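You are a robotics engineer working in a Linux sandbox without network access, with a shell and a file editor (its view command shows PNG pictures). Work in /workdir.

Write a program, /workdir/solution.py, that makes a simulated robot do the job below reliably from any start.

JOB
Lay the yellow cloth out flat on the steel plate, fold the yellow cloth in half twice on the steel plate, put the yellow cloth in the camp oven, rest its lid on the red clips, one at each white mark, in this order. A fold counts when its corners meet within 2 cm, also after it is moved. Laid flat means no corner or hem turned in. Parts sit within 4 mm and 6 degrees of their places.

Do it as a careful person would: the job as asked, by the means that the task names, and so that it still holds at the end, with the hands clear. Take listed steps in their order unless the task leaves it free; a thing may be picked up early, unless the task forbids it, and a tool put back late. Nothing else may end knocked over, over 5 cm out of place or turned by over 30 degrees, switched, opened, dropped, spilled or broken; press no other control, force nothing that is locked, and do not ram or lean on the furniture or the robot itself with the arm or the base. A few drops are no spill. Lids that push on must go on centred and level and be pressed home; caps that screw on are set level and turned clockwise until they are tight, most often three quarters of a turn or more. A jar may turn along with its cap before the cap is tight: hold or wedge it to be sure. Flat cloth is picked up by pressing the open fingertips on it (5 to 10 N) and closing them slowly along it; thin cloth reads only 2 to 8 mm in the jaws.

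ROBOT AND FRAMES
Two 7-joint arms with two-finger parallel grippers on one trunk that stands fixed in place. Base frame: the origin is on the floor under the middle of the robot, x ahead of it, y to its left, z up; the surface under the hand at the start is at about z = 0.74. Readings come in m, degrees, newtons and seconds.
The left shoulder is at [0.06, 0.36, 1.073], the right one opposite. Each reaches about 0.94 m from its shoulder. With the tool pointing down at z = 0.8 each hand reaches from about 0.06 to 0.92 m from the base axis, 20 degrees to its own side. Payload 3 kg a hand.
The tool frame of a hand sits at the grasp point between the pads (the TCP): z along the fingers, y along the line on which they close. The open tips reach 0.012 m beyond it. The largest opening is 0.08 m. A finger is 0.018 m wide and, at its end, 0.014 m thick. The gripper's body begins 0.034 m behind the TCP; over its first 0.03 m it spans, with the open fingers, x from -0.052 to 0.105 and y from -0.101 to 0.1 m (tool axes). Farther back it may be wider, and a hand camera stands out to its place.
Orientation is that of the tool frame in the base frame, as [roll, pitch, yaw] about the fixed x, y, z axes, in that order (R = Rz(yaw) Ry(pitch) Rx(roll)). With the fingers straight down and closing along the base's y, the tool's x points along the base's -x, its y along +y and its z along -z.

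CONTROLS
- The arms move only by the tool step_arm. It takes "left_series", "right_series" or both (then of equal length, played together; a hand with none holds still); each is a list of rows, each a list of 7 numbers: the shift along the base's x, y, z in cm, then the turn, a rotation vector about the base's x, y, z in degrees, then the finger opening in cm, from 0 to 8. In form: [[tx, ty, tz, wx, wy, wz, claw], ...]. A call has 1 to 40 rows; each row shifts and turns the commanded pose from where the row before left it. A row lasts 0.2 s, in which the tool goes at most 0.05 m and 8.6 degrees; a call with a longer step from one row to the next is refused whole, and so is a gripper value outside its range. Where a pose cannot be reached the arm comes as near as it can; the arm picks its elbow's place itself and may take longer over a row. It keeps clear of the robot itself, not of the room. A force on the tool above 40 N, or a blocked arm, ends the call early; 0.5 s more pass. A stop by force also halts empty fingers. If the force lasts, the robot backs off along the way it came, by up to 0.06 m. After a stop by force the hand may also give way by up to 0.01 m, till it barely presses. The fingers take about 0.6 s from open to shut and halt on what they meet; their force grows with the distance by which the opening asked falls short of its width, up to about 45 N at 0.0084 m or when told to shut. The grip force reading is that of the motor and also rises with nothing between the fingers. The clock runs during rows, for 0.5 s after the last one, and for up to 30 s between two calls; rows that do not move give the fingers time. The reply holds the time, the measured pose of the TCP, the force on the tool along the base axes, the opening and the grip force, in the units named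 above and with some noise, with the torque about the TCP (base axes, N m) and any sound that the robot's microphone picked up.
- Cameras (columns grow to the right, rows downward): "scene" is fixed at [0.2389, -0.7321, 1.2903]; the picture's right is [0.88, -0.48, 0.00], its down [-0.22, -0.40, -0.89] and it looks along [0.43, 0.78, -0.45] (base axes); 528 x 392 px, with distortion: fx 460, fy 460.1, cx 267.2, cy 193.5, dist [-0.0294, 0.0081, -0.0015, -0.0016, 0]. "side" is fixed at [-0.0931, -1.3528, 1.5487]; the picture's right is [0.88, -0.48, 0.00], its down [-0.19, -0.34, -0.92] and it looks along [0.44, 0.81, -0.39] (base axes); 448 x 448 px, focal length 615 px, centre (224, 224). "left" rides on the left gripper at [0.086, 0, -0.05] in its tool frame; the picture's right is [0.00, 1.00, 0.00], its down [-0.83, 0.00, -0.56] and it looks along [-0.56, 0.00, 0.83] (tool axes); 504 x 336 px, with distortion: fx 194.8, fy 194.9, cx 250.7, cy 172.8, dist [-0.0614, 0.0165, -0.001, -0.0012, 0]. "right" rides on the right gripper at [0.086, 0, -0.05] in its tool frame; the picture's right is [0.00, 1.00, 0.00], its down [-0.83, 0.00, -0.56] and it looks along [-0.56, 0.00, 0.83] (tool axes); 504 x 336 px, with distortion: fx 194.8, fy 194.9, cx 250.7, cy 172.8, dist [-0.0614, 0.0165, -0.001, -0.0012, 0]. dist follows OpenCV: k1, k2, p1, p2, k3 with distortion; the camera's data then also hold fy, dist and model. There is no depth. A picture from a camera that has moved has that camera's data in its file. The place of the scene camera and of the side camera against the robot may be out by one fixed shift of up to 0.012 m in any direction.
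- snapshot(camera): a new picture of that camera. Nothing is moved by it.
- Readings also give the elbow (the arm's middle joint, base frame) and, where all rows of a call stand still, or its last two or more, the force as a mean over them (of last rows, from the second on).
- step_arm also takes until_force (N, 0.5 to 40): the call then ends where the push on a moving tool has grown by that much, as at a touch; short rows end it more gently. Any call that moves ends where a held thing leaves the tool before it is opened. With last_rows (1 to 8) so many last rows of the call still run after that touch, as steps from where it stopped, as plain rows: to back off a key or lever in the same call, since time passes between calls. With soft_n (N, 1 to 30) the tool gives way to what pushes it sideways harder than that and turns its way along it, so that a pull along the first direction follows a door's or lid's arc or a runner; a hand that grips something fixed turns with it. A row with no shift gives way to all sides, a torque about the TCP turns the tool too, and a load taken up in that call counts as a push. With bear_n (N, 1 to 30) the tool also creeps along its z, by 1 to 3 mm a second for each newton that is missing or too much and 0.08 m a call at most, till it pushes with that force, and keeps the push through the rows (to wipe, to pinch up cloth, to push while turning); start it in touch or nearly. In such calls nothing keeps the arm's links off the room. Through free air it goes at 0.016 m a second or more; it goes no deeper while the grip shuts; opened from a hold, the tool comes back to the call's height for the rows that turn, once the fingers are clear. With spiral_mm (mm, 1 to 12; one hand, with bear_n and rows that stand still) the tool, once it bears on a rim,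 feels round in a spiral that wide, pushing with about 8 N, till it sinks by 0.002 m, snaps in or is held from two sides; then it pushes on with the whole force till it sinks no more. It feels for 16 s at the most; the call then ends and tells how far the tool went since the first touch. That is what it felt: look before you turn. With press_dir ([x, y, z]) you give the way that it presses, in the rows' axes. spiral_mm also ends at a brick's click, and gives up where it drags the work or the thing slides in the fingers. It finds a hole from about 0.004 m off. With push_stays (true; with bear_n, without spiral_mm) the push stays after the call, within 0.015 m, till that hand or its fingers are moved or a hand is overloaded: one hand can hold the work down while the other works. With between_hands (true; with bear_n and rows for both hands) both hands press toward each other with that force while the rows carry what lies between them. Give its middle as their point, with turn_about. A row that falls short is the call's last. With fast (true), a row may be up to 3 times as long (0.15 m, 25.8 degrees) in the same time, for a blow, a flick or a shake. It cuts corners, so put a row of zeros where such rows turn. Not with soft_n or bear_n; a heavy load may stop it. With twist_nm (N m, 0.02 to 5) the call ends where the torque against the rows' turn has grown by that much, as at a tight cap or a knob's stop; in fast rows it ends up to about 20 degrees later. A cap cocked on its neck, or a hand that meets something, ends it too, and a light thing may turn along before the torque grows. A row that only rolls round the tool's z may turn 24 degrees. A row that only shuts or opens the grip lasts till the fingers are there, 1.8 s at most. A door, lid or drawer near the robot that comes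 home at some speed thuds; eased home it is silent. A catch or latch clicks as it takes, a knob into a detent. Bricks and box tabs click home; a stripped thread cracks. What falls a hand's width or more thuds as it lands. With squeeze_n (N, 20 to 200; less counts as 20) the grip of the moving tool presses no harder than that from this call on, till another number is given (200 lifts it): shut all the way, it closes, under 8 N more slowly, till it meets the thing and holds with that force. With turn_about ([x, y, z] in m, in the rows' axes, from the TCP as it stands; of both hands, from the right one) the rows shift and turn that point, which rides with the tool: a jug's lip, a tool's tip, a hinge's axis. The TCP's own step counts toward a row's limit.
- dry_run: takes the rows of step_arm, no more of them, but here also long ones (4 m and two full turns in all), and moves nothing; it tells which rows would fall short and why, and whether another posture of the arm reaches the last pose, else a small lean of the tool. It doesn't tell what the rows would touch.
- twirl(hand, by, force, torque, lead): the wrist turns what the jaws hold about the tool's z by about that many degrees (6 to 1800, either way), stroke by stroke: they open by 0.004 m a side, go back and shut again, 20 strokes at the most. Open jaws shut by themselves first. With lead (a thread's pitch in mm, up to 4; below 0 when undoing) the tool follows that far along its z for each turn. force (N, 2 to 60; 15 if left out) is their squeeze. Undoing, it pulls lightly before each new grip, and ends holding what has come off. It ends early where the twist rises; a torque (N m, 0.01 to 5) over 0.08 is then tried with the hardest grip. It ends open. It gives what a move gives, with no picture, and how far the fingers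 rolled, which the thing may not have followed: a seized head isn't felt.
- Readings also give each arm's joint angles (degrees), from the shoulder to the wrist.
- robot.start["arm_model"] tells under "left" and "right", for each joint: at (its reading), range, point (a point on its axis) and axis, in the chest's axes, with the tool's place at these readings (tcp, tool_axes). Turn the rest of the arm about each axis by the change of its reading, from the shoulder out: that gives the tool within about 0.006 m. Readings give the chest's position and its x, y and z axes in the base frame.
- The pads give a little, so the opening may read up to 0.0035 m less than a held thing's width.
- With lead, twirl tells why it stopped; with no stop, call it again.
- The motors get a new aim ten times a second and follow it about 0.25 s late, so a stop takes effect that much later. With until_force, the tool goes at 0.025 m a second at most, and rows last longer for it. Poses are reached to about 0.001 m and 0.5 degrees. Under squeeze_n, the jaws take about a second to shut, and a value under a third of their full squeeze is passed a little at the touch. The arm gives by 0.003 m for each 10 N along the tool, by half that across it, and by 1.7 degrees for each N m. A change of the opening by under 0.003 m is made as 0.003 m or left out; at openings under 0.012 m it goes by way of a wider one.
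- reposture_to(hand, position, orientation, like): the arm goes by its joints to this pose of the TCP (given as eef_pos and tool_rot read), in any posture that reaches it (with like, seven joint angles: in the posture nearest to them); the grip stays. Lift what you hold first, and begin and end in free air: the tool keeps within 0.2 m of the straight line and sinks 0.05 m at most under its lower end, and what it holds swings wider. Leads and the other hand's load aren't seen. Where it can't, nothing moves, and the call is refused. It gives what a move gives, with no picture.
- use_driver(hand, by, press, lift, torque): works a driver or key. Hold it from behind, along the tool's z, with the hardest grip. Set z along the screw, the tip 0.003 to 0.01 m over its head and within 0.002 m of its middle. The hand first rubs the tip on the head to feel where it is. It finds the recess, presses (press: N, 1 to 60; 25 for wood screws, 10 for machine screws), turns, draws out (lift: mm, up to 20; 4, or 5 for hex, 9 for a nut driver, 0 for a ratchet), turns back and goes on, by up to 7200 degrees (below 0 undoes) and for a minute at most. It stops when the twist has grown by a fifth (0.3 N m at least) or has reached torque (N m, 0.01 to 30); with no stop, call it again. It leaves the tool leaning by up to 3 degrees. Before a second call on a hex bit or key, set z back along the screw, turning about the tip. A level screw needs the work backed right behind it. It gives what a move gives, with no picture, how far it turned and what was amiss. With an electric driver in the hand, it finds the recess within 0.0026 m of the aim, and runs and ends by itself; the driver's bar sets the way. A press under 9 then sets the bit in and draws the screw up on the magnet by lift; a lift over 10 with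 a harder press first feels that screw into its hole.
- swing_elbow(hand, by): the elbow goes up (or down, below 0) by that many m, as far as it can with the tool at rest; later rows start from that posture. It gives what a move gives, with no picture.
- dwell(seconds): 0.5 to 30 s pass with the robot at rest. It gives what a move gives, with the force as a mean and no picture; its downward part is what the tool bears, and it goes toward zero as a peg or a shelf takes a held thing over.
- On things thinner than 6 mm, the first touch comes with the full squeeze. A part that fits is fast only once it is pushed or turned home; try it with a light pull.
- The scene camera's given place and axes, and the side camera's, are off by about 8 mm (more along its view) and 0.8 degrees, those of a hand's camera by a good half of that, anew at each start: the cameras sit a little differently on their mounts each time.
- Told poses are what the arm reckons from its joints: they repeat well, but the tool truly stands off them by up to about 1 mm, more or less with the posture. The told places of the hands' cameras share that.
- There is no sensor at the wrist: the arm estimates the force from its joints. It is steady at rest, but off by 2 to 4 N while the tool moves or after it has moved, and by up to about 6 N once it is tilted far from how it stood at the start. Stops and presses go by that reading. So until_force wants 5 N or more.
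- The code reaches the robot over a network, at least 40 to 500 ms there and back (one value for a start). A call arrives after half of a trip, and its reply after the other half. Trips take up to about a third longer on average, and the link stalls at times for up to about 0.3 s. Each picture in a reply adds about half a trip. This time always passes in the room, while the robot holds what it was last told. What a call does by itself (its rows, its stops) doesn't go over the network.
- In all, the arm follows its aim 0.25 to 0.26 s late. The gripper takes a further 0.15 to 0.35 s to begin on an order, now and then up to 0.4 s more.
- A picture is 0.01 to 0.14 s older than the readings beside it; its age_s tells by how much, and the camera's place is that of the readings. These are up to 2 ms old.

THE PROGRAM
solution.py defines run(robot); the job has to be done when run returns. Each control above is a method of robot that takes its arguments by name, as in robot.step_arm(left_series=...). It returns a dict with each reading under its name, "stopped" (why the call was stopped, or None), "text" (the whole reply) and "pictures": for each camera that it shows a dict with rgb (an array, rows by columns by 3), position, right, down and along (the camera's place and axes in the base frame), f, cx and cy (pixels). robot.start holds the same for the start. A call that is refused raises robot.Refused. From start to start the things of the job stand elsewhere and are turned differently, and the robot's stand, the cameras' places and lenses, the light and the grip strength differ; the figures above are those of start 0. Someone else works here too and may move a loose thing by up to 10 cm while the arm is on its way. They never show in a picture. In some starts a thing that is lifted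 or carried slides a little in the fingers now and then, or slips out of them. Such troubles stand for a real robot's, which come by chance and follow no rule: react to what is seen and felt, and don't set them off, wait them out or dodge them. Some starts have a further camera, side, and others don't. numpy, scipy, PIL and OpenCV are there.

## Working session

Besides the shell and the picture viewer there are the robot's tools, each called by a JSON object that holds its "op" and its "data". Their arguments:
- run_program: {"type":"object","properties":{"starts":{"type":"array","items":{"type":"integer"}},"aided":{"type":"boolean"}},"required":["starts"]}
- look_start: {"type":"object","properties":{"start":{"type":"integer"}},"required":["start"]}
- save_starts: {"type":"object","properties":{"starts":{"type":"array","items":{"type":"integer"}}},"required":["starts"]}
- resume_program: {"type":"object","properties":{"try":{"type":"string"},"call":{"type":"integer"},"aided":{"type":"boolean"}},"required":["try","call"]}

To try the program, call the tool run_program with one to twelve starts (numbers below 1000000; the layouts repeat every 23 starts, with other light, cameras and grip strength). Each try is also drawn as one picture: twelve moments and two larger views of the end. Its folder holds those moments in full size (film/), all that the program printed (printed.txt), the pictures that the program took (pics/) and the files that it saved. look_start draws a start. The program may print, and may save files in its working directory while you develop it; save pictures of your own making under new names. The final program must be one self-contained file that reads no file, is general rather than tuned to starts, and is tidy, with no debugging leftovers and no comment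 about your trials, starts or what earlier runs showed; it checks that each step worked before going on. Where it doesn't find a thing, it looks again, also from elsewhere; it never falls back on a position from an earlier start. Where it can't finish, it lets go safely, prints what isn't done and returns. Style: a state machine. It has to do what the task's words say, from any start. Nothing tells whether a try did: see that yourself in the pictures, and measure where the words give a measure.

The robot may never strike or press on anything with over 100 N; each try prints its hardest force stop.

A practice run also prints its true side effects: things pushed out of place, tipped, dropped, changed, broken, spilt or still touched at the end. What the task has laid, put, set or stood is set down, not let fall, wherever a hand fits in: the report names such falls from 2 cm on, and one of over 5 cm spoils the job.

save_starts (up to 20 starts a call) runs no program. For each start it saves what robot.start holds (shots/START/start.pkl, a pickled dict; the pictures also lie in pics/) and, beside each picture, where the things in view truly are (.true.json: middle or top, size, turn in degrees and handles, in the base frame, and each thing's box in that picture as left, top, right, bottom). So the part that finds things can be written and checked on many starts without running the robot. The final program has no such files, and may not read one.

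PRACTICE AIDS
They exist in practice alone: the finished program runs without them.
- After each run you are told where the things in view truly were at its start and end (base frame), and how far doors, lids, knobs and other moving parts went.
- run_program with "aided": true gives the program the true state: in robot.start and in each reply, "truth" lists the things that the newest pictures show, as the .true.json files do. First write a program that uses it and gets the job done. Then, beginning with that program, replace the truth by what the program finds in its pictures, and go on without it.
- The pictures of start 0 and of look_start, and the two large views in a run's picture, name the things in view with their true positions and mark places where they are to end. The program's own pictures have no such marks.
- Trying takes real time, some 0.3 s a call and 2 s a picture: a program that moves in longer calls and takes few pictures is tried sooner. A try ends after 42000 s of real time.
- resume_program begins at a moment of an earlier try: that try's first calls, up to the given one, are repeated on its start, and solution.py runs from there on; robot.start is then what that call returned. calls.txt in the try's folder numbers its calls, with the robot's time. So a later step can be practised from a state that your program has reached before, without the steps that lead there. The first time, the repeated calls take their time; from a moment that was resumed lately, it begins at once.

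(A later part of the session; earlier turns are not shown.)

```bash
cd /workdir/dev; ls; wc -l src/*; cat out.sh; cat mk.sh
```

```text
arch.py
base0.py
base1.py
callat.py
cam0.py
clipt.py
ctx.sh
e1.py
e2.py
e3.py
e4.py
e5.py
e6.py
e7.py
e8.py
ed.py
errs.sh
exp1.py
exp10.py
exp11.py
exp12.py
exp13.py
exp14.py
exp15.py
exp16.py
exp17.py
exp18.py
exp19.py
exp2.py
exp20.py
exp21.py
exp22.py
exp23.py
exp24.py
exp25.py
exp26.py
exp27.py
exp28.py
exp29.py
exp3.py
exp30.py
exp31.py
exp32.py
exp33.py
exp34.py
exp35.py
exp36.py
exp37.py
exp38.py
exp39.py
exp4.py
exp40.py
exp41.py
exp42.py
exp43.py
exp44.py
exp45.py
exp46.py
exp5.py
exp6.py
exp7.py
exp8.py
exp9.py
f1.py
f2.py
final.py
folds.py
hp.py
hq.py
hv.py
ik.py
lib.py
m023.pkl
mk.sh
mont.py
moved.py
out.sh
pics3.py
queue.txt
res.sh
ridge.py
seq.py
shows.py
side.py
slips.py
src
src_old1
src_old2
src_old3
src_old4
src_old5
strip.py
t_cal.py
t_grip.py
tail0.py
top.py
undefined.py
vars39.py
zoom.py
   105 src/10_base.py
   119 src/20_view.py
   108 src/30_plate.py
   231 src/40_cloth.py
   209 src/50_oven.py
   190 src/60_arms.py
   375 src/70_laundry.py
   197 src/75_fitter.py
   172 src/77_gleaner.py
   528 src/80_job.py
  2234 total
#!/bin/bash
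grep -H '^OUT' /workdir/runs/$1_start*/log.txt | sed 's/.*_start//; s/\/log.txt:OUT//; s/E([^)]*)/E/g' | sort -n | cut -c1-${2:-600}
#!/bin/bash
cd /workdir/dev; cat src/*.py "$@" > ../solution.py; python3 -m py_compile ../solution.py && rm -rf ../__pycache__
```

```bash
cd /workdir/dev; ./out.sh 144 220 | head -150
```

```text
304 0.33 h 0.62 s18 0.62 d83 0.74 o170 1.07 sm 1.06 E F1[7 9] t F1[6 9] o ov14(-18 -2)(-16 -6) e41/42,45 tab11,17 F2[12]2.9/2.4:143+141(-4 -5)(-7 -9)(-8 -4) F2[12]:143+141(-4 -5)(-7 -9)(-8 -4) o OV[5]:139+137 0 /0.7 0 /1
305 0.32 h 0.71 s-36 0.71 o193 1.04 sm 1.01 s74 0.91 s30 0.89 d195 0.97 o194 1.07 sm 1.06 E 1.07 E F1[11 25] t F1[11 23] o ov15(-23 1)(-12 -4) e25/26,38 tab4,18 F2[18]3.0/2.7:143+143(-12 -14)(-4 -2)(-9 -3) R 0.48 s-99 0.
306 0.32 h 0.79 s-12 0.80 o197 0.98 sm 1.05 s75 0.93 s-66 0.86 s6 0.96 s12 0.99 d198 0.96 o198 1.07 sm 1.07 E 1.07 E F1[5 15] t F1[5 14] o ov14(-20 0)(-15 14) !fold_again F1[6 15]2.8/7.6 in F1[5 13] o ov13(-19 0)(-16 13)
307 0.33 h 0.64 d104 0.82 s6 0.81 o191 1.00 sm 1.04 E F1[6 18] t F1[6 17] o ov15(-17 -3)(-15 -4) e37/38,44 tab6,11 F2[23]2.3/2.3:139+139(-6 -4)(-2 -23)(-1 -3) F2[23]:139+138(-6 -4)(-2 -23)(-1 -3) o OV[19]:138+139 0 /1.0 
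308 0.33 h 0.65 d97 0.77 o192 1.04 sm 1.03 s-105 1.02 sm 1.03 d194 0.96 !spread 0.32 h 0.40 h 0.45 h 0.37 h 0.67 s-42 0.69 s-12 0.69 d134 0.81 o179 1.04 sm 1.04 E 1.05 E F1[8 10] t F1[8 10] o ov15(-19 -1)(-12 0) !fold_ag
309 0.33 h 0.69 d125 0.80 s6 0.80 o195 1.05 sm 1.04 E 1.05 E F1[6 8] t F1[7 8] o ov14(-16 -5)(-11 -1) e42/39,40 tab8,8 F2[13]2.8/2.1:138+140(0 2)(0 -1)(9 5) F2[13]:138+140(0 2)(0 -1)(9 5) o OV[14]:140+136 0 /1.2 0 /0.8 0
310 0.32 h 0.62 s-42 0.62 d107 0.75 o186 0.82 s81 0.81 o195 1.05 sm 1.05 E F1[4 6] t F1[4 5] o ov15(-16 -4)(-13 -7) !fold_again F1[5 5]3.1/2.6 in F1[4 4] o ov15(-16 -6)(-16 -4) e42/42,47 tab11,14 F2[7]2.6/2.9:141+140(-6 
311 0.32 h 0.64 s12 0.63 d85 0.75 o180 0.94 sm 0.94 s-105 0.93 d190 0.96 s18 0.94 o195 1.07 sm 1.06 E F1[5 8] t F1[4 7] o ov16(-20 -1)(-18 -3) !fold_again F1[3 8]3.0/3.7 in F1[4 5] o ov14(-18 -2)(-18 0) e37/40,43 tab11,1
312 0.32 h 0.63 s18 0.62 d105 0.80 s6 0.79 o171 1.06 sm 1.06 E F1[4 7] t F1[4 7] o ov16(-19 -4)(-16 -6) e37/40,44 tab11,17 F2[14]2.9/2.7:143+143(-8 -11)(-4 -5)(-9 -5) R 0.49 s-99 0.49 s0 0.49 d126 0.38 unfold !unfold 0.4
313 0.32 h 0.60 s6 0.61 d86 0.85 o190 1.06 sm 1.06 E F1[6 9] t F1[6 10] o ov15(-20 -2)(-15 -6) e35/39,44 tab12,20 F2[12]2.7/2.5:141+141(-6 -8)(-9 -7)(-9 -2) F2[12]:142+141(-6 -8)(-9 -7)(-9 -2) o OV[11]:140+139 0 /0.7 -8 
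314 0.33 h 0.60 d108 0.80 s6 0.80 o162 1.05 sm 1.05 E F1[3 6] t F1[4 5] o ov14(-15 0)(-13 -4) e42/42,46 tab6,12 F2[6]2.3/2.3:138+140(-4 -4)(1 -5)(-1 -1) F2[6]:139+140(-4 -4)(1 -5)(-1 -1) o OV[10]:140+136 -8 /0.9 0 /1.1 0
315 0.33 h 0.64 s-42 0.63 d115 0.75 o181 1.05 sm 1.06 E 1.06 E F1[8 9] t F1[8 8] o ov14(-18 2)(-16 8) e29/29,33 tab12,18 F2[18]2.7/2.7:137+139(-4 -7)(-6 -6)(-6 -7) F2[18]:137+139(-4 -7)(-6 -6)(-6 -7) o OV[18]:139+135 0 /
```

```bash
cd /workdir/dev; ./out.sh 144 2000 | grep -E '^(305|306|308|312)'; echo; cat src/10_base.py src/80_job.py
```

```text
305 0.32 h 0.71 s-36 0.71 o193 1.04 sm 1.01 s74 0.91 s30 0.89 d195 0.97 o194 1.07 sm 1.06 E 1.07 E F1[11 25] t F1[11 23] o ov15(-23 1)(-12 -4) e25/26,38 tab4,18 F2[18]3.0/2.7:143+143(-12 -14)(-4 -2)(-9 -3) R 0.48 s-99 0.47 s0 0.47 d93 0.38 unfold 0.42 h !hang 0.41 h 0.60 d121 0.83 o155 1.03 sm 1.05 E 1.06 sm 1.06 E F1[11 12] t F1[11 12] o ov14(-16 5)(-13 -5) e41/40,45 tab10,17 F2[17]2.7/2.7:144+143(-4 -6)(-3 -2)(0 8) R 0.48 s-98 0.47 s0 0.47 d111 0.55 unfold 0.31 h 0.52 h 0.55 d108 0.51 unfold 0.41 h 0.40 h 0.36 s-36 0.32 d90 0.30 unfold 0.31 h 0.41 s89 0.40 o160 0.96 sm 1.01 s-105 0.99 d194 0.96 o191 1.02 sm 1.05 E 1.06 sm 1.05 E s-105 1.02 d205 0.93 o172 1.03 sm 1.05 E 1.06 E F1[10 21] t F1[11 21] o ov14(-17 4)(-16 2) e42/42,46 tab10,13 F2[14]2.7/2.7:142+142(-4 -4)(-3 -1)(-2 -9) F2[14]:142+142(-4 -4)(-3 -1)(-2 -9) o OV[11]:139+137 0 /1.2 0 /1.1 !set_clip S r111 rake S r111 rake S r112 rake S r112 rake S r113 rake S r111 rake S r111 rake S r111 rake S r103 rake S r95 rake S r75 AU/45:112 A136/U:401 AU/135:150 A134/D:382 0 /1.1 0 /0.7 0 /0.9 dz-0 dz1 lid(-1 0 69)0/0 5 clips r1 t2 z0 a1
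306 0.32 h 0.79 s-12 0.80 o197 0.98 sm 1.05 s75 0.93 s-66 0.86 s6 0.96 s12 0.99 d198 0.96 o198 1.07 sm 1.07 E 1.07 E F1[5 15] t F1[5 14] o ov14(-20 0)(-15 14) !fold_again F1[6 15]2.8/7.6 in F1[5 13] o ov13(-19 0)(-16 13) !fold_again F1[4 11]3.2/2.8 in F1[5 12] o ov12(-17 2)(-15 13) e33/36,37 tab12,14 F2[17]2.8/2.8:137+139(-2 -5)(-2 -4)(1 -6) F2[17]:137+140(-2 -5)(-2 -4)(1 -6) o OV[18]:139+135 0 /1.5 0 /3.5 0 /1.7 0 /1.2 0 /0.9 0 /1.3 dz1 dz0 lid(1 1 69)0/0 5 clips r1 t3 z0 a1
308 0.33 h 0.65 d97 0.77 o192 1.04 sm 1.03 s-105 1.02 sm 1.03 d194 0.96 !spread 0.32 h 0.40 h 0.45 h 0.37 h 0.67 s-42 0.69 s-12 0.69 d134 0.81 o179 1.04 sm 1.04 E 1.05 E F1[8 10] t F1[8 10] o ov15(-19 -1)(-12 0) !fold_again F1[9 11]3.1/2.6 in F1[9 9] o ov14(-19 0)(-12 1) e42/40,44 tab10,13 F2[10]2.9/2.9:138+140(4 -2)(-3 -5)(3 0) F2[10]:138+140(4 -2)(-3 -5)(3 0) o OV[17]:139+136 0 /1.6 0 /1.4 !set_clip S r112 rake S r113 rake S r111 rake S r110 rake S r105 rake S r101 rake S r92 AU/45:127 A135/D:299 0 /0.5 0 /1.6 0 /1.5 !rest_lid !rescue_lid !rescue_lid !rescue_lid !rescue_lid !rescue_lid !rescue_lid !rescue_lid !rescue_lid !rescue_lid !rescue_lid 5 clips r1 t2 z0 a1
312 0.32 h 0.63 s18 0.62 d105 0.80 s6 0.79 o171 1.06 sm 1.06 E F1[4 7] t F1[4 7] o ov16(-19 -4)(-16 -6) e37/40,44 tab11,17 F2[14]2.9/2.7:143+143(-8 -11)(-4 -5)(-9 -5) R 0.49 s-99 0.49 s0 0.49 d126 0.38 unfold !unfold 0.40 h 0.57 h 0.55 s-42 0.57 s18 0.56 d152 0.84 o174 1.04 sm 1.05 E 1.05 sm 1.05 E 1.06 E F1[9 33] t F1[9 32] o ov14(-18 8)(14 0) !fold_again F1[15 37]1.9/2.6 in F1[15 37] o ov13(-21 5)(15 0) !fold_again F1[14 38]1.9/2.7 in F1[14 37] o ov14(-22 2)(15 0) !fold_again F1[17 41]1.9/2.2 in F1[18 40] o ov13(-22 1)(18 0) !fold_again F1[19 41]1.9/2.9 in F1[18 41] o ov13(-23 -1)(17 0) !fold_again F1[19 42]1.9/2.9 in F1[19 41] o ov14(-22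 1)(19 0) !fold_again F1[20 42]1.9/3.0 in F1[19 41] o o ov14(-23 0)(17 0) !fold_again F1[21 43]1.9/3.2 in F1[20 43] o ov16(-25 -4)(17 0) !fold_again F1[20 42]1.9/2.6 in F1[21 42] o

"""Store a camp oven: spread and fold the cloth, put it in the oven, set the clips, rest the lid on them.

The job is a state machine (class Job). Everything is found in the pictures of the two hand
cameras, which are first calibrated on the edges of the steel plate. Lengths are in metres,
angles in degrees, finger openings in centimetres, all in the base frame.
"""
from collections import Counter
from contextlib import suppress
from dataclasses import dataclass
from itertools import permutations, product

import cv2
import numpy as np
from scipy import ndimage
from scipy.optimize import least_squares
from scipy.spatial.transform import Rotation

HANDS = ('left', 'right')
SIDE = {'left': 1, 'right': -1}
SHOULDER = {hand: np.array([0.06, 0.36 * SIDE[hand]]) for hand in HANDS}
SHOULDER_Z = 1.073
SURFACE_Z = 0.74                # rough height of the table, refined by the calibration
PLUMB_REACH = 0.78              # from a shoulder, with the fingers straight down
TIP = 0.012                     # fingertips beyond the TCP
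UP = np.array([0.0, 0.0, 1.0])


class Trouble(Exception):
    """A step did not work out."""


class Slipped(Trouble):
    """A hand lost what it held."""


class Unseen(Trouble):
    """A thing is not in the picture."""


class Unreachable(Trouble):
    """An arm fell short of a pose."""


# ---------------------------------------------------------------- geometry

def unit(angle):
    return np.array([np.cos(np.radians(angle)), np.sin(np.radians(angle))])


def heading(v):
    return float(np.degrees(np.arctan2(v[1], v[0])))


def wrap(angle, period=360.0):
    return (angle + period / 2) % period - period / 2


def length(v):
    return float(np.linalg.norm(v))


def at(xy, z):
    """Points in the plane, given a height."""
    xy = np.asarray(xy, float)[..., :2]
    return np.concatenate([xy, np.broadcast_to(np.asarray(z, float)[..., None], xy.shape[:-1] + (1,))], -1)


def ring(centre, radius, angles):
    """Points at these headings round a centre."""
    return centre + np.asarray(radius)[..., None] * np.moveaxis(unit(np.asarray(angles)), 0, -1)


def spin(axis, angle):
    return Rotation.from_rotvec(np.asarray(axis, float) * angle, degrees=True).as_matrix()


def tipped(toward, angle):
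    """The turn that swings downward fingers toward a heading."""
    return spin(at(unit(toward - 90), 0), angle)


def tool(yaw=0.0, lean=0.0):
    """Fingers down with the camera on the side opposite to yaw; lean swings the fingers toward yaw."""
    return tipped(yaw, lean) @ spin(UP, yaw) @ np.diag([-1.0, 1.0, -1.0])


def fit_line(points):
    """Middle and direction of the line through points."""
    middle = points.mean(0)
    return middle, np.linalg.svd(points - middle, full_matrices=False)[2][0]


def crossing(a, u, b, v):
    """Where the lines a + s u and b + t v meet."""
    return a + u * np.linalg.solve(np.array([u, -v]).T, b - a)[0]


def disc(radius):
    return cv2.getStructuringElement(cv2.MORPH_ELLIPSE, (2 * radius + 1, 2 * radius + 1))


def box_corners(x, y, z):
    return np.array([[a, b, c] for a in x for b in y for c in z])


# ---------------------------------------------------------------- the job

# Poses (x, y, z, yaw, lean) from which each hand looks over the table, with its camera turned to several sides
SURVEY = {'left': [(0.66, 0.40, 1.00, 0, -10), (0.70, 0.12, 0.96, 0, -20), (0.72, 0.10, 0.92, -90, 0), (0.74, 0.24, 0.97, -179, -20)],
          'right': [(0.66, -0.22, 1.00, 0, -10), (0.68, 0.03, 0.96, 0, -10), (0.70, 0.05, 0.92, 90, 0), (0.66, -0.02, 0.97, 179, -25)]}
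# Places (u, v) beside the plate over which a hand searches its own half of the table
VANTAGES = ((0.08, 0.35), (-0.05, 0.47), (0.12, 0.15), (-0.08, 0.2), (0.0, 0.0))
HANDY = 0.755                   # the oven's distance from the right shoulder at which all of its rim is in easy reach
FLAT_HOME = (-0.012, 0.03)      # the flat cloth's place on the plate
IRON_HOME = (-0.052, 0.055)     # and where the left hand reaches all of its corners
TURNTABLE = (-0.04, 0.045)      # and where it can be turned right round
STEPS = ('lay the cloth out flat', 'fold it once', 'fold it again', 'put it in the oven', 'set the clips', 'rest the lid on them')
# How often a state may be entered, if not the usual number of times
USUAL_LIMIT = 10
LIMITS = dict(survey=3, find_things=6, inspect=90, spread=50, smooth=30, hang=15, check_corners=20, iron=15,
              offer_end=20, offer=20, check_clips=50, take_clip=14, set_clip=25, check_clip=25, find_clip=30, stand_clip=50)
MOST_KNOCKS = 6                 # unforeseen stops by force after which the job is given up


class Job:
    """The state machine. Each state is a method that does one thing and returns the next state."""

    def __init__(self, robot):
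        self.arms = Arms(robot)
        self.troubles = (Trouble, robot.Refused, ValueError, IndexError, cv2.error)    # the last three from unreadable pictures
        self.plate = self.laundry = self.fitter = self.gleaner = self.views = None
        self.done = 0               # how many of the STEPS
        self.visits = Counter()
        self.cloth = self.box = self.cloth_place = self.depth = self.offered = None
        self.last_lay = None        # how the cloth came to lie: 'drawn', 'out', 'smoothed', 'curled' or 'folded'
        self.hem_yaw = None         # the way inward from an edge that is known to be a hem and no crease
        self.misses = self.slides = self.draws = 0
        self.raised, self.ironed = [], Counter()
        self.oven = self.oven_start = self.clips_place = self.lid_place = None
        self.grip = self.mark = self.seat = None
        self.stray = None           # where a clip that is on neither rail nor rim was last

    def run(self):
        state = self.survey
        while state and self.visits[state.__name__] < LIMITS.get(state.__name__, USUAL_LIMIT) and self.arms.knocks < MOST_KNOCKS:
            self.visits[state.__name__] += 1
            try:
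                TAG[0] = state.__name__
                state = state()
            except self.troubles as trouble:
                LOGFAIL(state)
                print(f'{state.__name__}: {trouble}')
                state = self.recovery(state)
        self.finish()

    def recovery(self, state):
        """The state from which to go on after trouble in this one."""
        if self.laundry is None:
            return self.survey
        if state == self.find_things:
            return state
        if self.done < 4:
            self.laundry.put_down()
            return self.inspect
        if self.done > 4:
            return self.rescue_lid
        if self.gleaner.has_clip():
            return self.park_clip
        with suppress(Trouble):
            self.arms.work(('right',), [SPAN] * 2)
        if self.stray is None and state in (self.take_clip, self.set_clip, self.check_clip, self.park_clip):
            self.stray = self.arms.tcp('right')[:2]
        return self.check_clip if state == self.set_clip and self.seat is not None else self.check_clips

    def finish(self):
        """Set down whatever is still held, take the hands away and tell how far the job got."""
        if self.laundry:
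            with suppress(Trouble):
                if self.done < 4:
                    self.laundry.put_down()
                elif self.done > 4:
                    self.park_lid()
                elif self.gleaner.has_clip():
                    self.park_clip()
            with suppress(Trouble):
                self.arms.rise(HANDS, self.plate.z + 0.19)
                self.arms.move({hand: self.laundry.aside(hand) for hand in HANDS})
        print('Not done: ' + ', '.join(STEPS[self.done:]) if self.done < len(STEPS) else 'The job is done.')

    # ---- finding things

    def tour(self):
        """Views of the table from both hands."""
        arms, views = self.arms, {hand: [] for hand in HANDS}
        arms.rise(HANDS, SURFACE_Z + 0.15)
        park = {hand: Pose(np.array([0.55, 0.05 + 0.3 * SIDE[hand], 1.0]), tool(0), 8) for hand in HANDS}
        (arms.travel if self.plate else arms.move)(park)
        for hand in HANDS[::-1]:
            for x, y, z, yaw, lean in SURVEY[hand]:
                arms.move({hand: Pose((x, y, z), tool(yaw, lean))}, {hand: Pose()})
                views[hand].append(arms.look(hand))
            arms.move({hand: park[hand]})
        return views

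    def search(self, see, hands, last):
        """What see(hand, place) finds at its last known place, or else from one vantage after another."""
        tries = [] if last is None else [(min(hands, key=lambda hand: length(last - SHOULDER[hand])), last)]
        for hand, place in tries + [(hand, self.plate.point(u, v * SIDE[hand])) for hand in hands for u, v in VANTAGES]:
            other = HANDS[hand == 'left']
            if length(self.arms.tcp(other) - self.laundry.aside(other).place) > 0.03:
                self.arms.rise((other,), self.plate.z + 0.19)
                self.arms.move({other: self.laundry.aside(other)})
            with suppress(Trouble):
                return see(hand, place)
        raise Trouble('it is not to be found')

    def see_oven(self, back=0.055):
        centre, yaw = (self.oven.centre, self.oven.yaw) if self.oven else (None, None)
        self.oven, view = self.search(lambda _, place: self.fitter.see_oven(place, yaw, back), ('right',), centre)
        self.gleaner.oven = self.oven
        return view

    def spot_cloth(self, views):
        sights = []
        for view in views['left'] + views['right']:
            with suppress(Trouble):
                sights.append(Cloth(view, self.plate.point(0.08, 0), 0.62, self.plate))
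        if not sights:
            raise Trouble('the cloth is not on the table')
        self.cloth_place = max(sights, key=lambda cloth: (cloth.whole, cloth.area)).centre

    def spot_rail(self, views):
        """The clips that stand on their rail."""
        clips = max((find_rail_clips(view, self.plate.centre, self.plate.z) for view in views), key=len)
        clips = [clip for clip in clips if length(clip.place - self.oven.centre) > RIM]
        if not clips:
            raise Unseen('no clip is in sight')
        self.clips_place = np.median([clip.place for clip in clips], 0)
        return clips

    def survey(self):
        views = self.tour()
        self.arms.mounts, plate = calibrate(views, find_plate(views['left'] + views['right']))
        plate.brink = find_brink(views['left'] + views['right'], plate)
        self.plate, self.views = plate, views
        self.laundry, self.fitter = Laundry(self.arms, plate), Fitter(self.arms, plate)
        self.gleaner = Gleaner(self.fitter, plate)
        return self.find_things

    def find_things(self):
        views, self.views = self.views or self.tour(), None
        self.spot_cloth(views)
        self.see_oven()
        clips = np.array([clip.place for clip in self.spot_rail(views['right'])])
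        self.gleaner.rail = fit_line(clips)
        self.laundry.obstacles = [(self.oven.centre, RIM + 0.025)] + [(place, 0.035) for place in clips]
        return self.inspect

    # ---- the cloth

    def inspect(self):
        """Look at the cloth and choose what it needs next."""
        plate, laundry = self.plate, self.laundry
        try:
            self.cloth = laundry.see(self.cloth_place)
            if not self.cloth.whole:
                self.cloth = laundry.see(self.cloth.centre)
        except Unseen:
            return self.find_things
        self.box = box = self.cloth.box()
        on_plate = np.abs(plate.local(self.cloth.centre)).max() < plate.half.min() - 0.02
        self.cloth_place = None if on_plate else self.cloth.centre
        LOGBOX(self)
        if self.done >= 2 and self.cloth.overhangs:
            return self.draw_in
        if self.done >= 2 and box.fits(CLOTH / 2 + 0.003, CLOTH / 2 + 0.003, 0.013, 0.013) and box.size.sum() < CLOTH + 0.0115:
< truncated lines 282-316 >
...ppend('unfold')
        self.laundry.hang_by_one(self.cloth.centre, unit(self.plate.yaw))
        return self.inspect

    def reopen(self):
        """Take a badly folded cloth by the open end of its top layer and draw it out."""
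        box = self.box
        self.done, self.last_lay, self.slides, self.draws = 0, None, 0, 0
        OUT.append('R')
        self.laundry.hang_by_one(box.corner(2) - 0.04 * box.diagonal(2), unit(box.yaw))
        self.hem_yaw = self.plate.yaw + 90
        return self.inspect

    def spread(self):
        """Take the best hem with both hands and spread the cloth from it; if need be, first slide that hem toward the robot.

        A flap that runs across the held hem stays as it is, so a whole hem is best; and a
        hem at the side is preferred where the near one has brought no gain.
        """
        laundry, cloth = self.laundry, self.cloth
        stuck = not self.slides and (self.last_lay == 'smoothed' or self.draws >= 2)

        def askew(grips):
            return wrap(self.plate.yaw - 15 - grips.yaw)

        def worth(grips):
            known = self.hem_yaw is not None and abs(wrap(grips.yaw - self.hem_yaw)) < 40
            return (grips.worth + 0.12 * grips.whole + 0.2 * known + 0.085 * (stuck and 50 < abs(askew(grips)) < 130)
                    + 0.03 * laundry.can_take(grips) - (0.0006 if self.slides else 0.00025) * abs(askew(grips)))

        grips = max((grips for grips in cloth.hem_grips() if self.slides < 4 or laundry.can_take(grips)), key=worth, default=None)
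        if grips is None:
            return self.hang
        if not laundry.can_take(grips):
            way = laundry.way_to_take(cloth, grips) if abs(askew(grips)) < 65 else None
            shift, turn = way or (self.plate.point(*TURNTABLE) - cloth.centre, askew(grips))
            self.slides += 1
            OUT.append('s%.0f' % turn)
            self.hem_yaw = self.hem_yaw and self.hem_yaw + turn
            laundry.slide(cloth.centre, cloth.centre + shift, turn)
            return self.inspect
        last, self.last_lay, self.hem_yaw, self.slides, self.ironed = self.last_lay, None, None, 0, Counter()
        spacing = laundry.take_hem(grips)
        if last not in ('smoothed', 'curled') and spacing > (0.125 if last == 'drawn' else 0.155):
            laundry.lay_out(spacing, grips.overhang(spacing))
            self.last_lay, self.draws = 'out', 0
        else:
            laundry.draw_over_edge(spacing, grips.overhang(spacing))
            self.last_lay, self.draws = 'drawn', self.draws + 1
        OUT.append(self.last_lay[0] + '%.0f' % (1000 * spacing))
        return self.inspect

    def smooth(self):
        """Slide the cloth to its place on the plate; going away from the robot, this also turns out what is tucked under."""
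        plate, box = self.plate, self.box
        u = max(FLAT_HOME[0], plate.local(box.centre)[0] + 0.045) if self.last_lay == 'out' else FLAT_HOME[0]
        goal, turn = plate.point(u, FLAT_HOME[1]), wrap(plate.yaw - box.yaw, 90)
        lead = 0.025 * unit(heading(goal - box.centre))
        self.last_lay = 'smoothed'
        OUT.append('sm')
        self.laundry.slide(box.centre + lead, goal + spin(UP, turn)[:2, :2] @ lead, turn)
        return self.inspect

    def check_corners(self):
        """The cloth is flat if no corner stands up or is turned in."""
        heights, gaps = self.laundry.corner_heights(self.box), self.box.corner_gaps
        LOGEARS(self, heights, gaps)
        self.raised = [k for k in range(4) if (heights[k] > 0.009 or gaps[k] > 0.007) and not self.ironed[k]
                       or heights[k] > 0.014 and self.ironed[k] < 2]
        if self.raised:
            return self.iron
        if heights.max() > 0.016 or gaps.max() > 0.0095:
            self.last_lay = 'curled'
            return self.spread
        self.done = 1
        return self.fold_once

    def iron(self):
        box = self.box
        if any(length(box.corner(k) - SHOULDER['left']) > 0.86 for k in self.raised):
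            goal = self.plate.point(*IRON_HOME)
            self.laundry.slide(box.centre, goal, 0)
            box.centre = goal
        for k in self.raised:
            self.ironed[k] += 1
            self.laundry.iron(box.corner(k), box.diagonal(k))
        return self.inspect

    def fold_once(self):
        self.last_lay = 'folded'
        self.laundry.fold_square(self.box)
        return self.inspect

    def turn_strip(self):
        """Turn the cloth, folded once, so that one end of this strip points to the robot."""
        OUT.append('t')
        self.laundry.slide(self.box.centre, self.plate.point(TURNTABLE[0], STRIP_LANE), self.plate.yaw - 90 - self.box.yaw)
        return self.inspect

    def draw_in(self):
        """Slide the folded cloth away from the table's edge."""
        OUT.append('in')
        self.laundry.slide(self.cloth.centre, self.cloth.centre + 0.05 * unit(self.plate.yaw), 0)
        return self.inspect

    def stands_out(self, depth, goal):
        """If the folded cloth, of this depth, stands out so far over the table's edge: how it lies. Else it is slid there."""
        plate, box = self.plate, self.box
        u, v = plate.local(box.centre)
        overhang, turn = plate.brink + depth - u - box.size[0] / 2, box.yaw - plate.yaw
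        if abs(overhang - goal) < 0.0035 and abs(turn) < 0.4 / depth and abs(v - STRIP_LANE) < 0.012:
            return overhang, v - np.radians(turn) * (u - plate.brink), turn
        OUT.append('o')
        self.laundry.slide(box.centre, plate.point(u + overhang - goal, STRIP_LANE), -turn)
        self.box = self.laundry.see().box()
        return None

    def offer_end(self):
        self.offered = self.stands_out(CLOTH, STRIP_END)
        return self.fold_again if self.offered else self.offer_end

    def fold_again(self):
        LOGSTRIP(self)
        self.laundry.take_end(*self.offered)
        self.laundry.fold_strip(self.offered[1])
        return self.inspect

    def offer(self):
        self.offered = self.stands_out(self.depth, STACK_END)
        return self.stow if self.offered else self.offer

    def stow(self):
        self.see_oven()
        self.laundry.take_overhang(self.offered[1])
        self.laundry.lay_in(self.oven)
        return self.check_stowed

    def check_stowed(self):
        """The cloth has to lie on the oven's floor as the square that it was; else it is taken out again."""
        view = self.see_oven(back=0)
        self.cloth = Cloth(view, self.oven.centre, 0.16, self.plate, self.plate.z + OVEN_FLOOR + 0.003)
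        self.box = box = self.cloth.box()
        LOGBOX(self)
        if box.fits(CLOTH / 2, CLOTH / 2, 0.016, 0.017) and length(box.centre - self.oven.centre) < 0.04:
            self.done = 4
            return self.check_clips
        self.done, self.last_lay, self.cloth_place = 0, None, None
        self.laundry.take_out(self.oven)
        return self.inspect

    # ---- the oven and the clips

    def draw_oven(self):
        """Draw the oven a little toward the right arm, if the far marks are not in easy reach."""
        self.see_oven()
        oven, arm = self.oven, self.oven.centre - SHOULDER['right']
        turn = np.clip(wrap(heading(arm) + 34 - oven.yaw, 72), -20, 0)
        shift = np.clip(max(length(arm) - HANDY, 0.1 * np.radians(-turn)), 0, max(0.04, length(arm) - HANDY - 0.02))
        self.oven_start = oven
        if shift > 0.008:
            self.fitter.draw_oven(oven, -shift * unit(heading(arm)), turn)
            self.oven = Oven(oven.centre - shift * unit(heading(arm)), oven.yaw + turn)
            self.see_oven()
        return self.inspect if self.done < 4 else self.check_clips

    def check_clips(self):
        """Look which marks still lack a clip, and choose the farthest."""
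        view = self.see_oven()
        oven = self.oven
        seen = find_clips(view, oven.centre, RIM + 0.03, self.plate.z + RIM_TOP + CLIP_BACK)
        bare = [mark for mark in oven.marks if all(length(clip.place - ring(oven.centre, RIM, mark)) > 0.02 for clip in seen)]
        if not bare:
            self.done = 5
            return self.fetch_lid
        self.mark = max(bare, key=lambda mark: unit(mark)[0])
        if length(oven.centre - SHOULDER['right']) > HANDY + 0.035:
            return self.draw_oven
        return self.take_clip if self.stray is None else self.find_clip

    def take_clip(self):
        fitter, z = self.fitter, self.plate.z + RAIL_TOP

        def see(hand, place):
            return self.spot_rail([fitter.look_down(hand, place, z + 0.175, opening=8)])

        clip = min(self.search(see, ('right',), self.clips_place), key=lambda clip: clip.place[1])
        return self.lift_clip(clip, z, wrap(clip.yaw + 90, 180))

    def lift_clip(self, clip, seat, toward):
        self.grip = self.fitter.take_clip(self.fitter.see_clip(clip.place, seat + CLIP_BACK, toward), seat, toward)
        self.stray = self.seat = None
        return self.set_clip

    def set_clip(self):
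        self.seat = self.fitter.see_mark(self.oven, self.mark)
        self.fitter.set_clip(self.seat, self.plate.z + RIM_TOP, self.fitter.facing(self.oven, self.mark), self.grip)
        return self.check_clip

    def check_clip(self):
        """A clip that is off its mark or askew is set anew."""
        z, toward = self.plate.z + RIM_TOP, self.fitter.facing(self.oven, self.mark)
        clip = self.fitter.see_clip(self.seat, z + CLIP_BACK, toward)
        OUT.append('/%.1f' % (1000 * length(clip.place - self.seat)))
        if length(clip.place - self.seat) > 0.003 or np.abs(clip.size - CLIP).max() > 0.003:
            return self.lift_clip(clip, z, toward)
        self.stray = None
        return self.check_clips

    def park_clip(self):
        self.gleaner.set_down(-30)
        self.stray = self.gleaner.bench
        return self.check_clips

    def find_clip(self):
        """Look for a loose clip and bring it to the bench."""
        gleaner, last, self.stray = self.gleaner, self.stray, None
        clip, floor = gleaner.find(last)
        LOGSTRAY(self, clip, floor)
        self.stray = clip.place
        if floor == self.plate.z + RIM_TOP:
            return self.lift_clip(clip, floor, self.fitter.facing(self.oven, heading(clip.place - self.oven.centre)))
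        if gleaner.on_bench(clip):
            return self.stand_clip
        grip = gleaner.grip(clip, floor)
        if grip:
            gleaner.take(grip[0])
            gleaner.set_down(grip[1])
            self.stray = gleaner.bench
            return self.stand_clip
        if length(clip.place - self.oven.centre) > RIM:
            raise Trouble('the hand has no room at the loose clip')
        OUT.append('rake')
        gleaner.rake(clip, (-1) ** self.visits['find_clip'])
        return self.find_clip

    def stand_clip(self):
        """Turn the clip on the bench over till it stands on its legs."""
        clip, across, mouth = self.gleaner.attitude(self.stray)
        self.stray = clip.place
        if mouth[2] < -0.5:
            return self.lift_clip(clip, self.plate.z + CLIP_LEG, wrap(clip.yaw + 90, 180))
        if not self.gleaner.on_bench(clip):
            return self.find_clip
        self.gleaner.turn_over(clip, heading(mouth) if mouth[2] < 0.5 else 100 + wrap(heading(across) - 100, 180))
        self.stray = self.gleaner.bench
        return self.stand_clip

    # ---- the lid

    def handover(self):
        """A free place on the plate that both hands reach."""
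        def cost(place):
            crowding = max(0.0, RIM + LID + 0.04 - length(place - self.oven.centre))
            return 10 * crowding + 10 * max(0.0, length(place - SHOULDER['right']) - PLUMB_REACH + 0.01) + length(place - self.plate.centre)

        return min((self.plate.point(u, v) for u, v in product(np.arange(-0.15, 0, 0.01), np.arange(-0.03, 0.12, 0.01))), key=cost)

    def fetch_lid(self):
        """Bring the lid within reach of the right hand."""
        fitter, z = self.fitter, self.plate.z
        lid = self.search(lambda hand, place: fitter.see_lid(hand, place, z), HANDS, self.lid_place)
        self.lid_place, goal = lid.centre, self.handover()
        if length(lid.centre - SHOULDER['right']) < PLUMB_REACH + 0.005:
            return self.rest_lid
        if length(lid.centre - SHOULDER['left']) > PLUMB_REACH + 0.005:
            way = np.linspace(lid.centre, goal if length(lid.centre - SHOULDER['left']) < 0.92 else SHOULDER['left'], 200)
            self.lid_place = next((place for place in way if length(place - SHOULDER['left']) < PLUMB_REACH - 0.008), goal)
            fitter.draw_lid(lid, self.lid_place)
            return self.fetch_lid
        self.move_lid('left', lid, Lid(goal, self.plate.yaw + 90, z))
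        return self.rest_lid

    def move_lid(self, hand, lid, goal):
        try:
            self.fitter.take_lid(hand, lid)
            short = self.fitter.carry_lid(hand, goal)
            OUT.append('dz%.0f' % (1000 * short))
            if abs(short) > 0.0045:
                raise Trouble('the lid does not come down on its seat')
        finally:
            self.lid_place = self.arms.tcp(hand)[:2]
        self.fitter.leave_lid(hand)

    def rest_lid(self):
        self.see_oven(back=0)
        lid = self.fitter.see_lid('right', self.lid_place, self.plate.z)
        if length(lid.centre - SHOULDER['right']) > PLUMB_REACH + 0.005:
            return self.fetch_lid
        self.move_lid('right', lid, Lid(self.oven.centre, self.oven.yaw, self.plate.z + LID_SEAT))
        return self.check_lid

    def check_lid(self):
        seat = Lid(self.oven.centre, self.oven.yaw, self.plate.z + LID_SEAT)
        lid = self.fitter.see_lid('right', seat.centre, seat.z)
        LOGLID(self, lid, seat)
        if length(lid.centre - seat.centre) > 0.003 or abs(wrap(lid.yaw - seat.yaw, 180)) > 4:
            self.move_lid('right', lid, seat)
            return self.check_lid
        self.done = 6
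        return None

    def park_lid(self):
        """Set the lid down on the plate, if a hand holds it."""
        for hand in filter(self.arms.holds, HANDS):
            self.lid_place = self.handover()
            self.fitter.carry_lid(hand, Lid(self.lid_place, self.plate.yaw + 90, self.plate.z))
            self.fitter.leave_lid(hand)

    def rescue_lid(self):
        """After trouble with the lid: set it down on the plate, wherever it is, and check the clips again."""
        arms, fitter, z = self.arms, self.fitter, self.plate.z
        free = Lid(self.handover(), self.plate.yaw + 90, z)
        self.park_lid()
        arms.work(HANDS, [5, 5])
        arms.rise(HANDS, z + 0.19)
        if self.lid_place is not None and length(self.lid_place - self.oven.centre) < RIM / 2:
            self.move_lid('right', fitter.see_lid('right', self.lid_place, z + LID_SEAT + 0.004), free)
        self.done = 4
        return self.check_clips


def run(robot):
    Job(robot).run()
```

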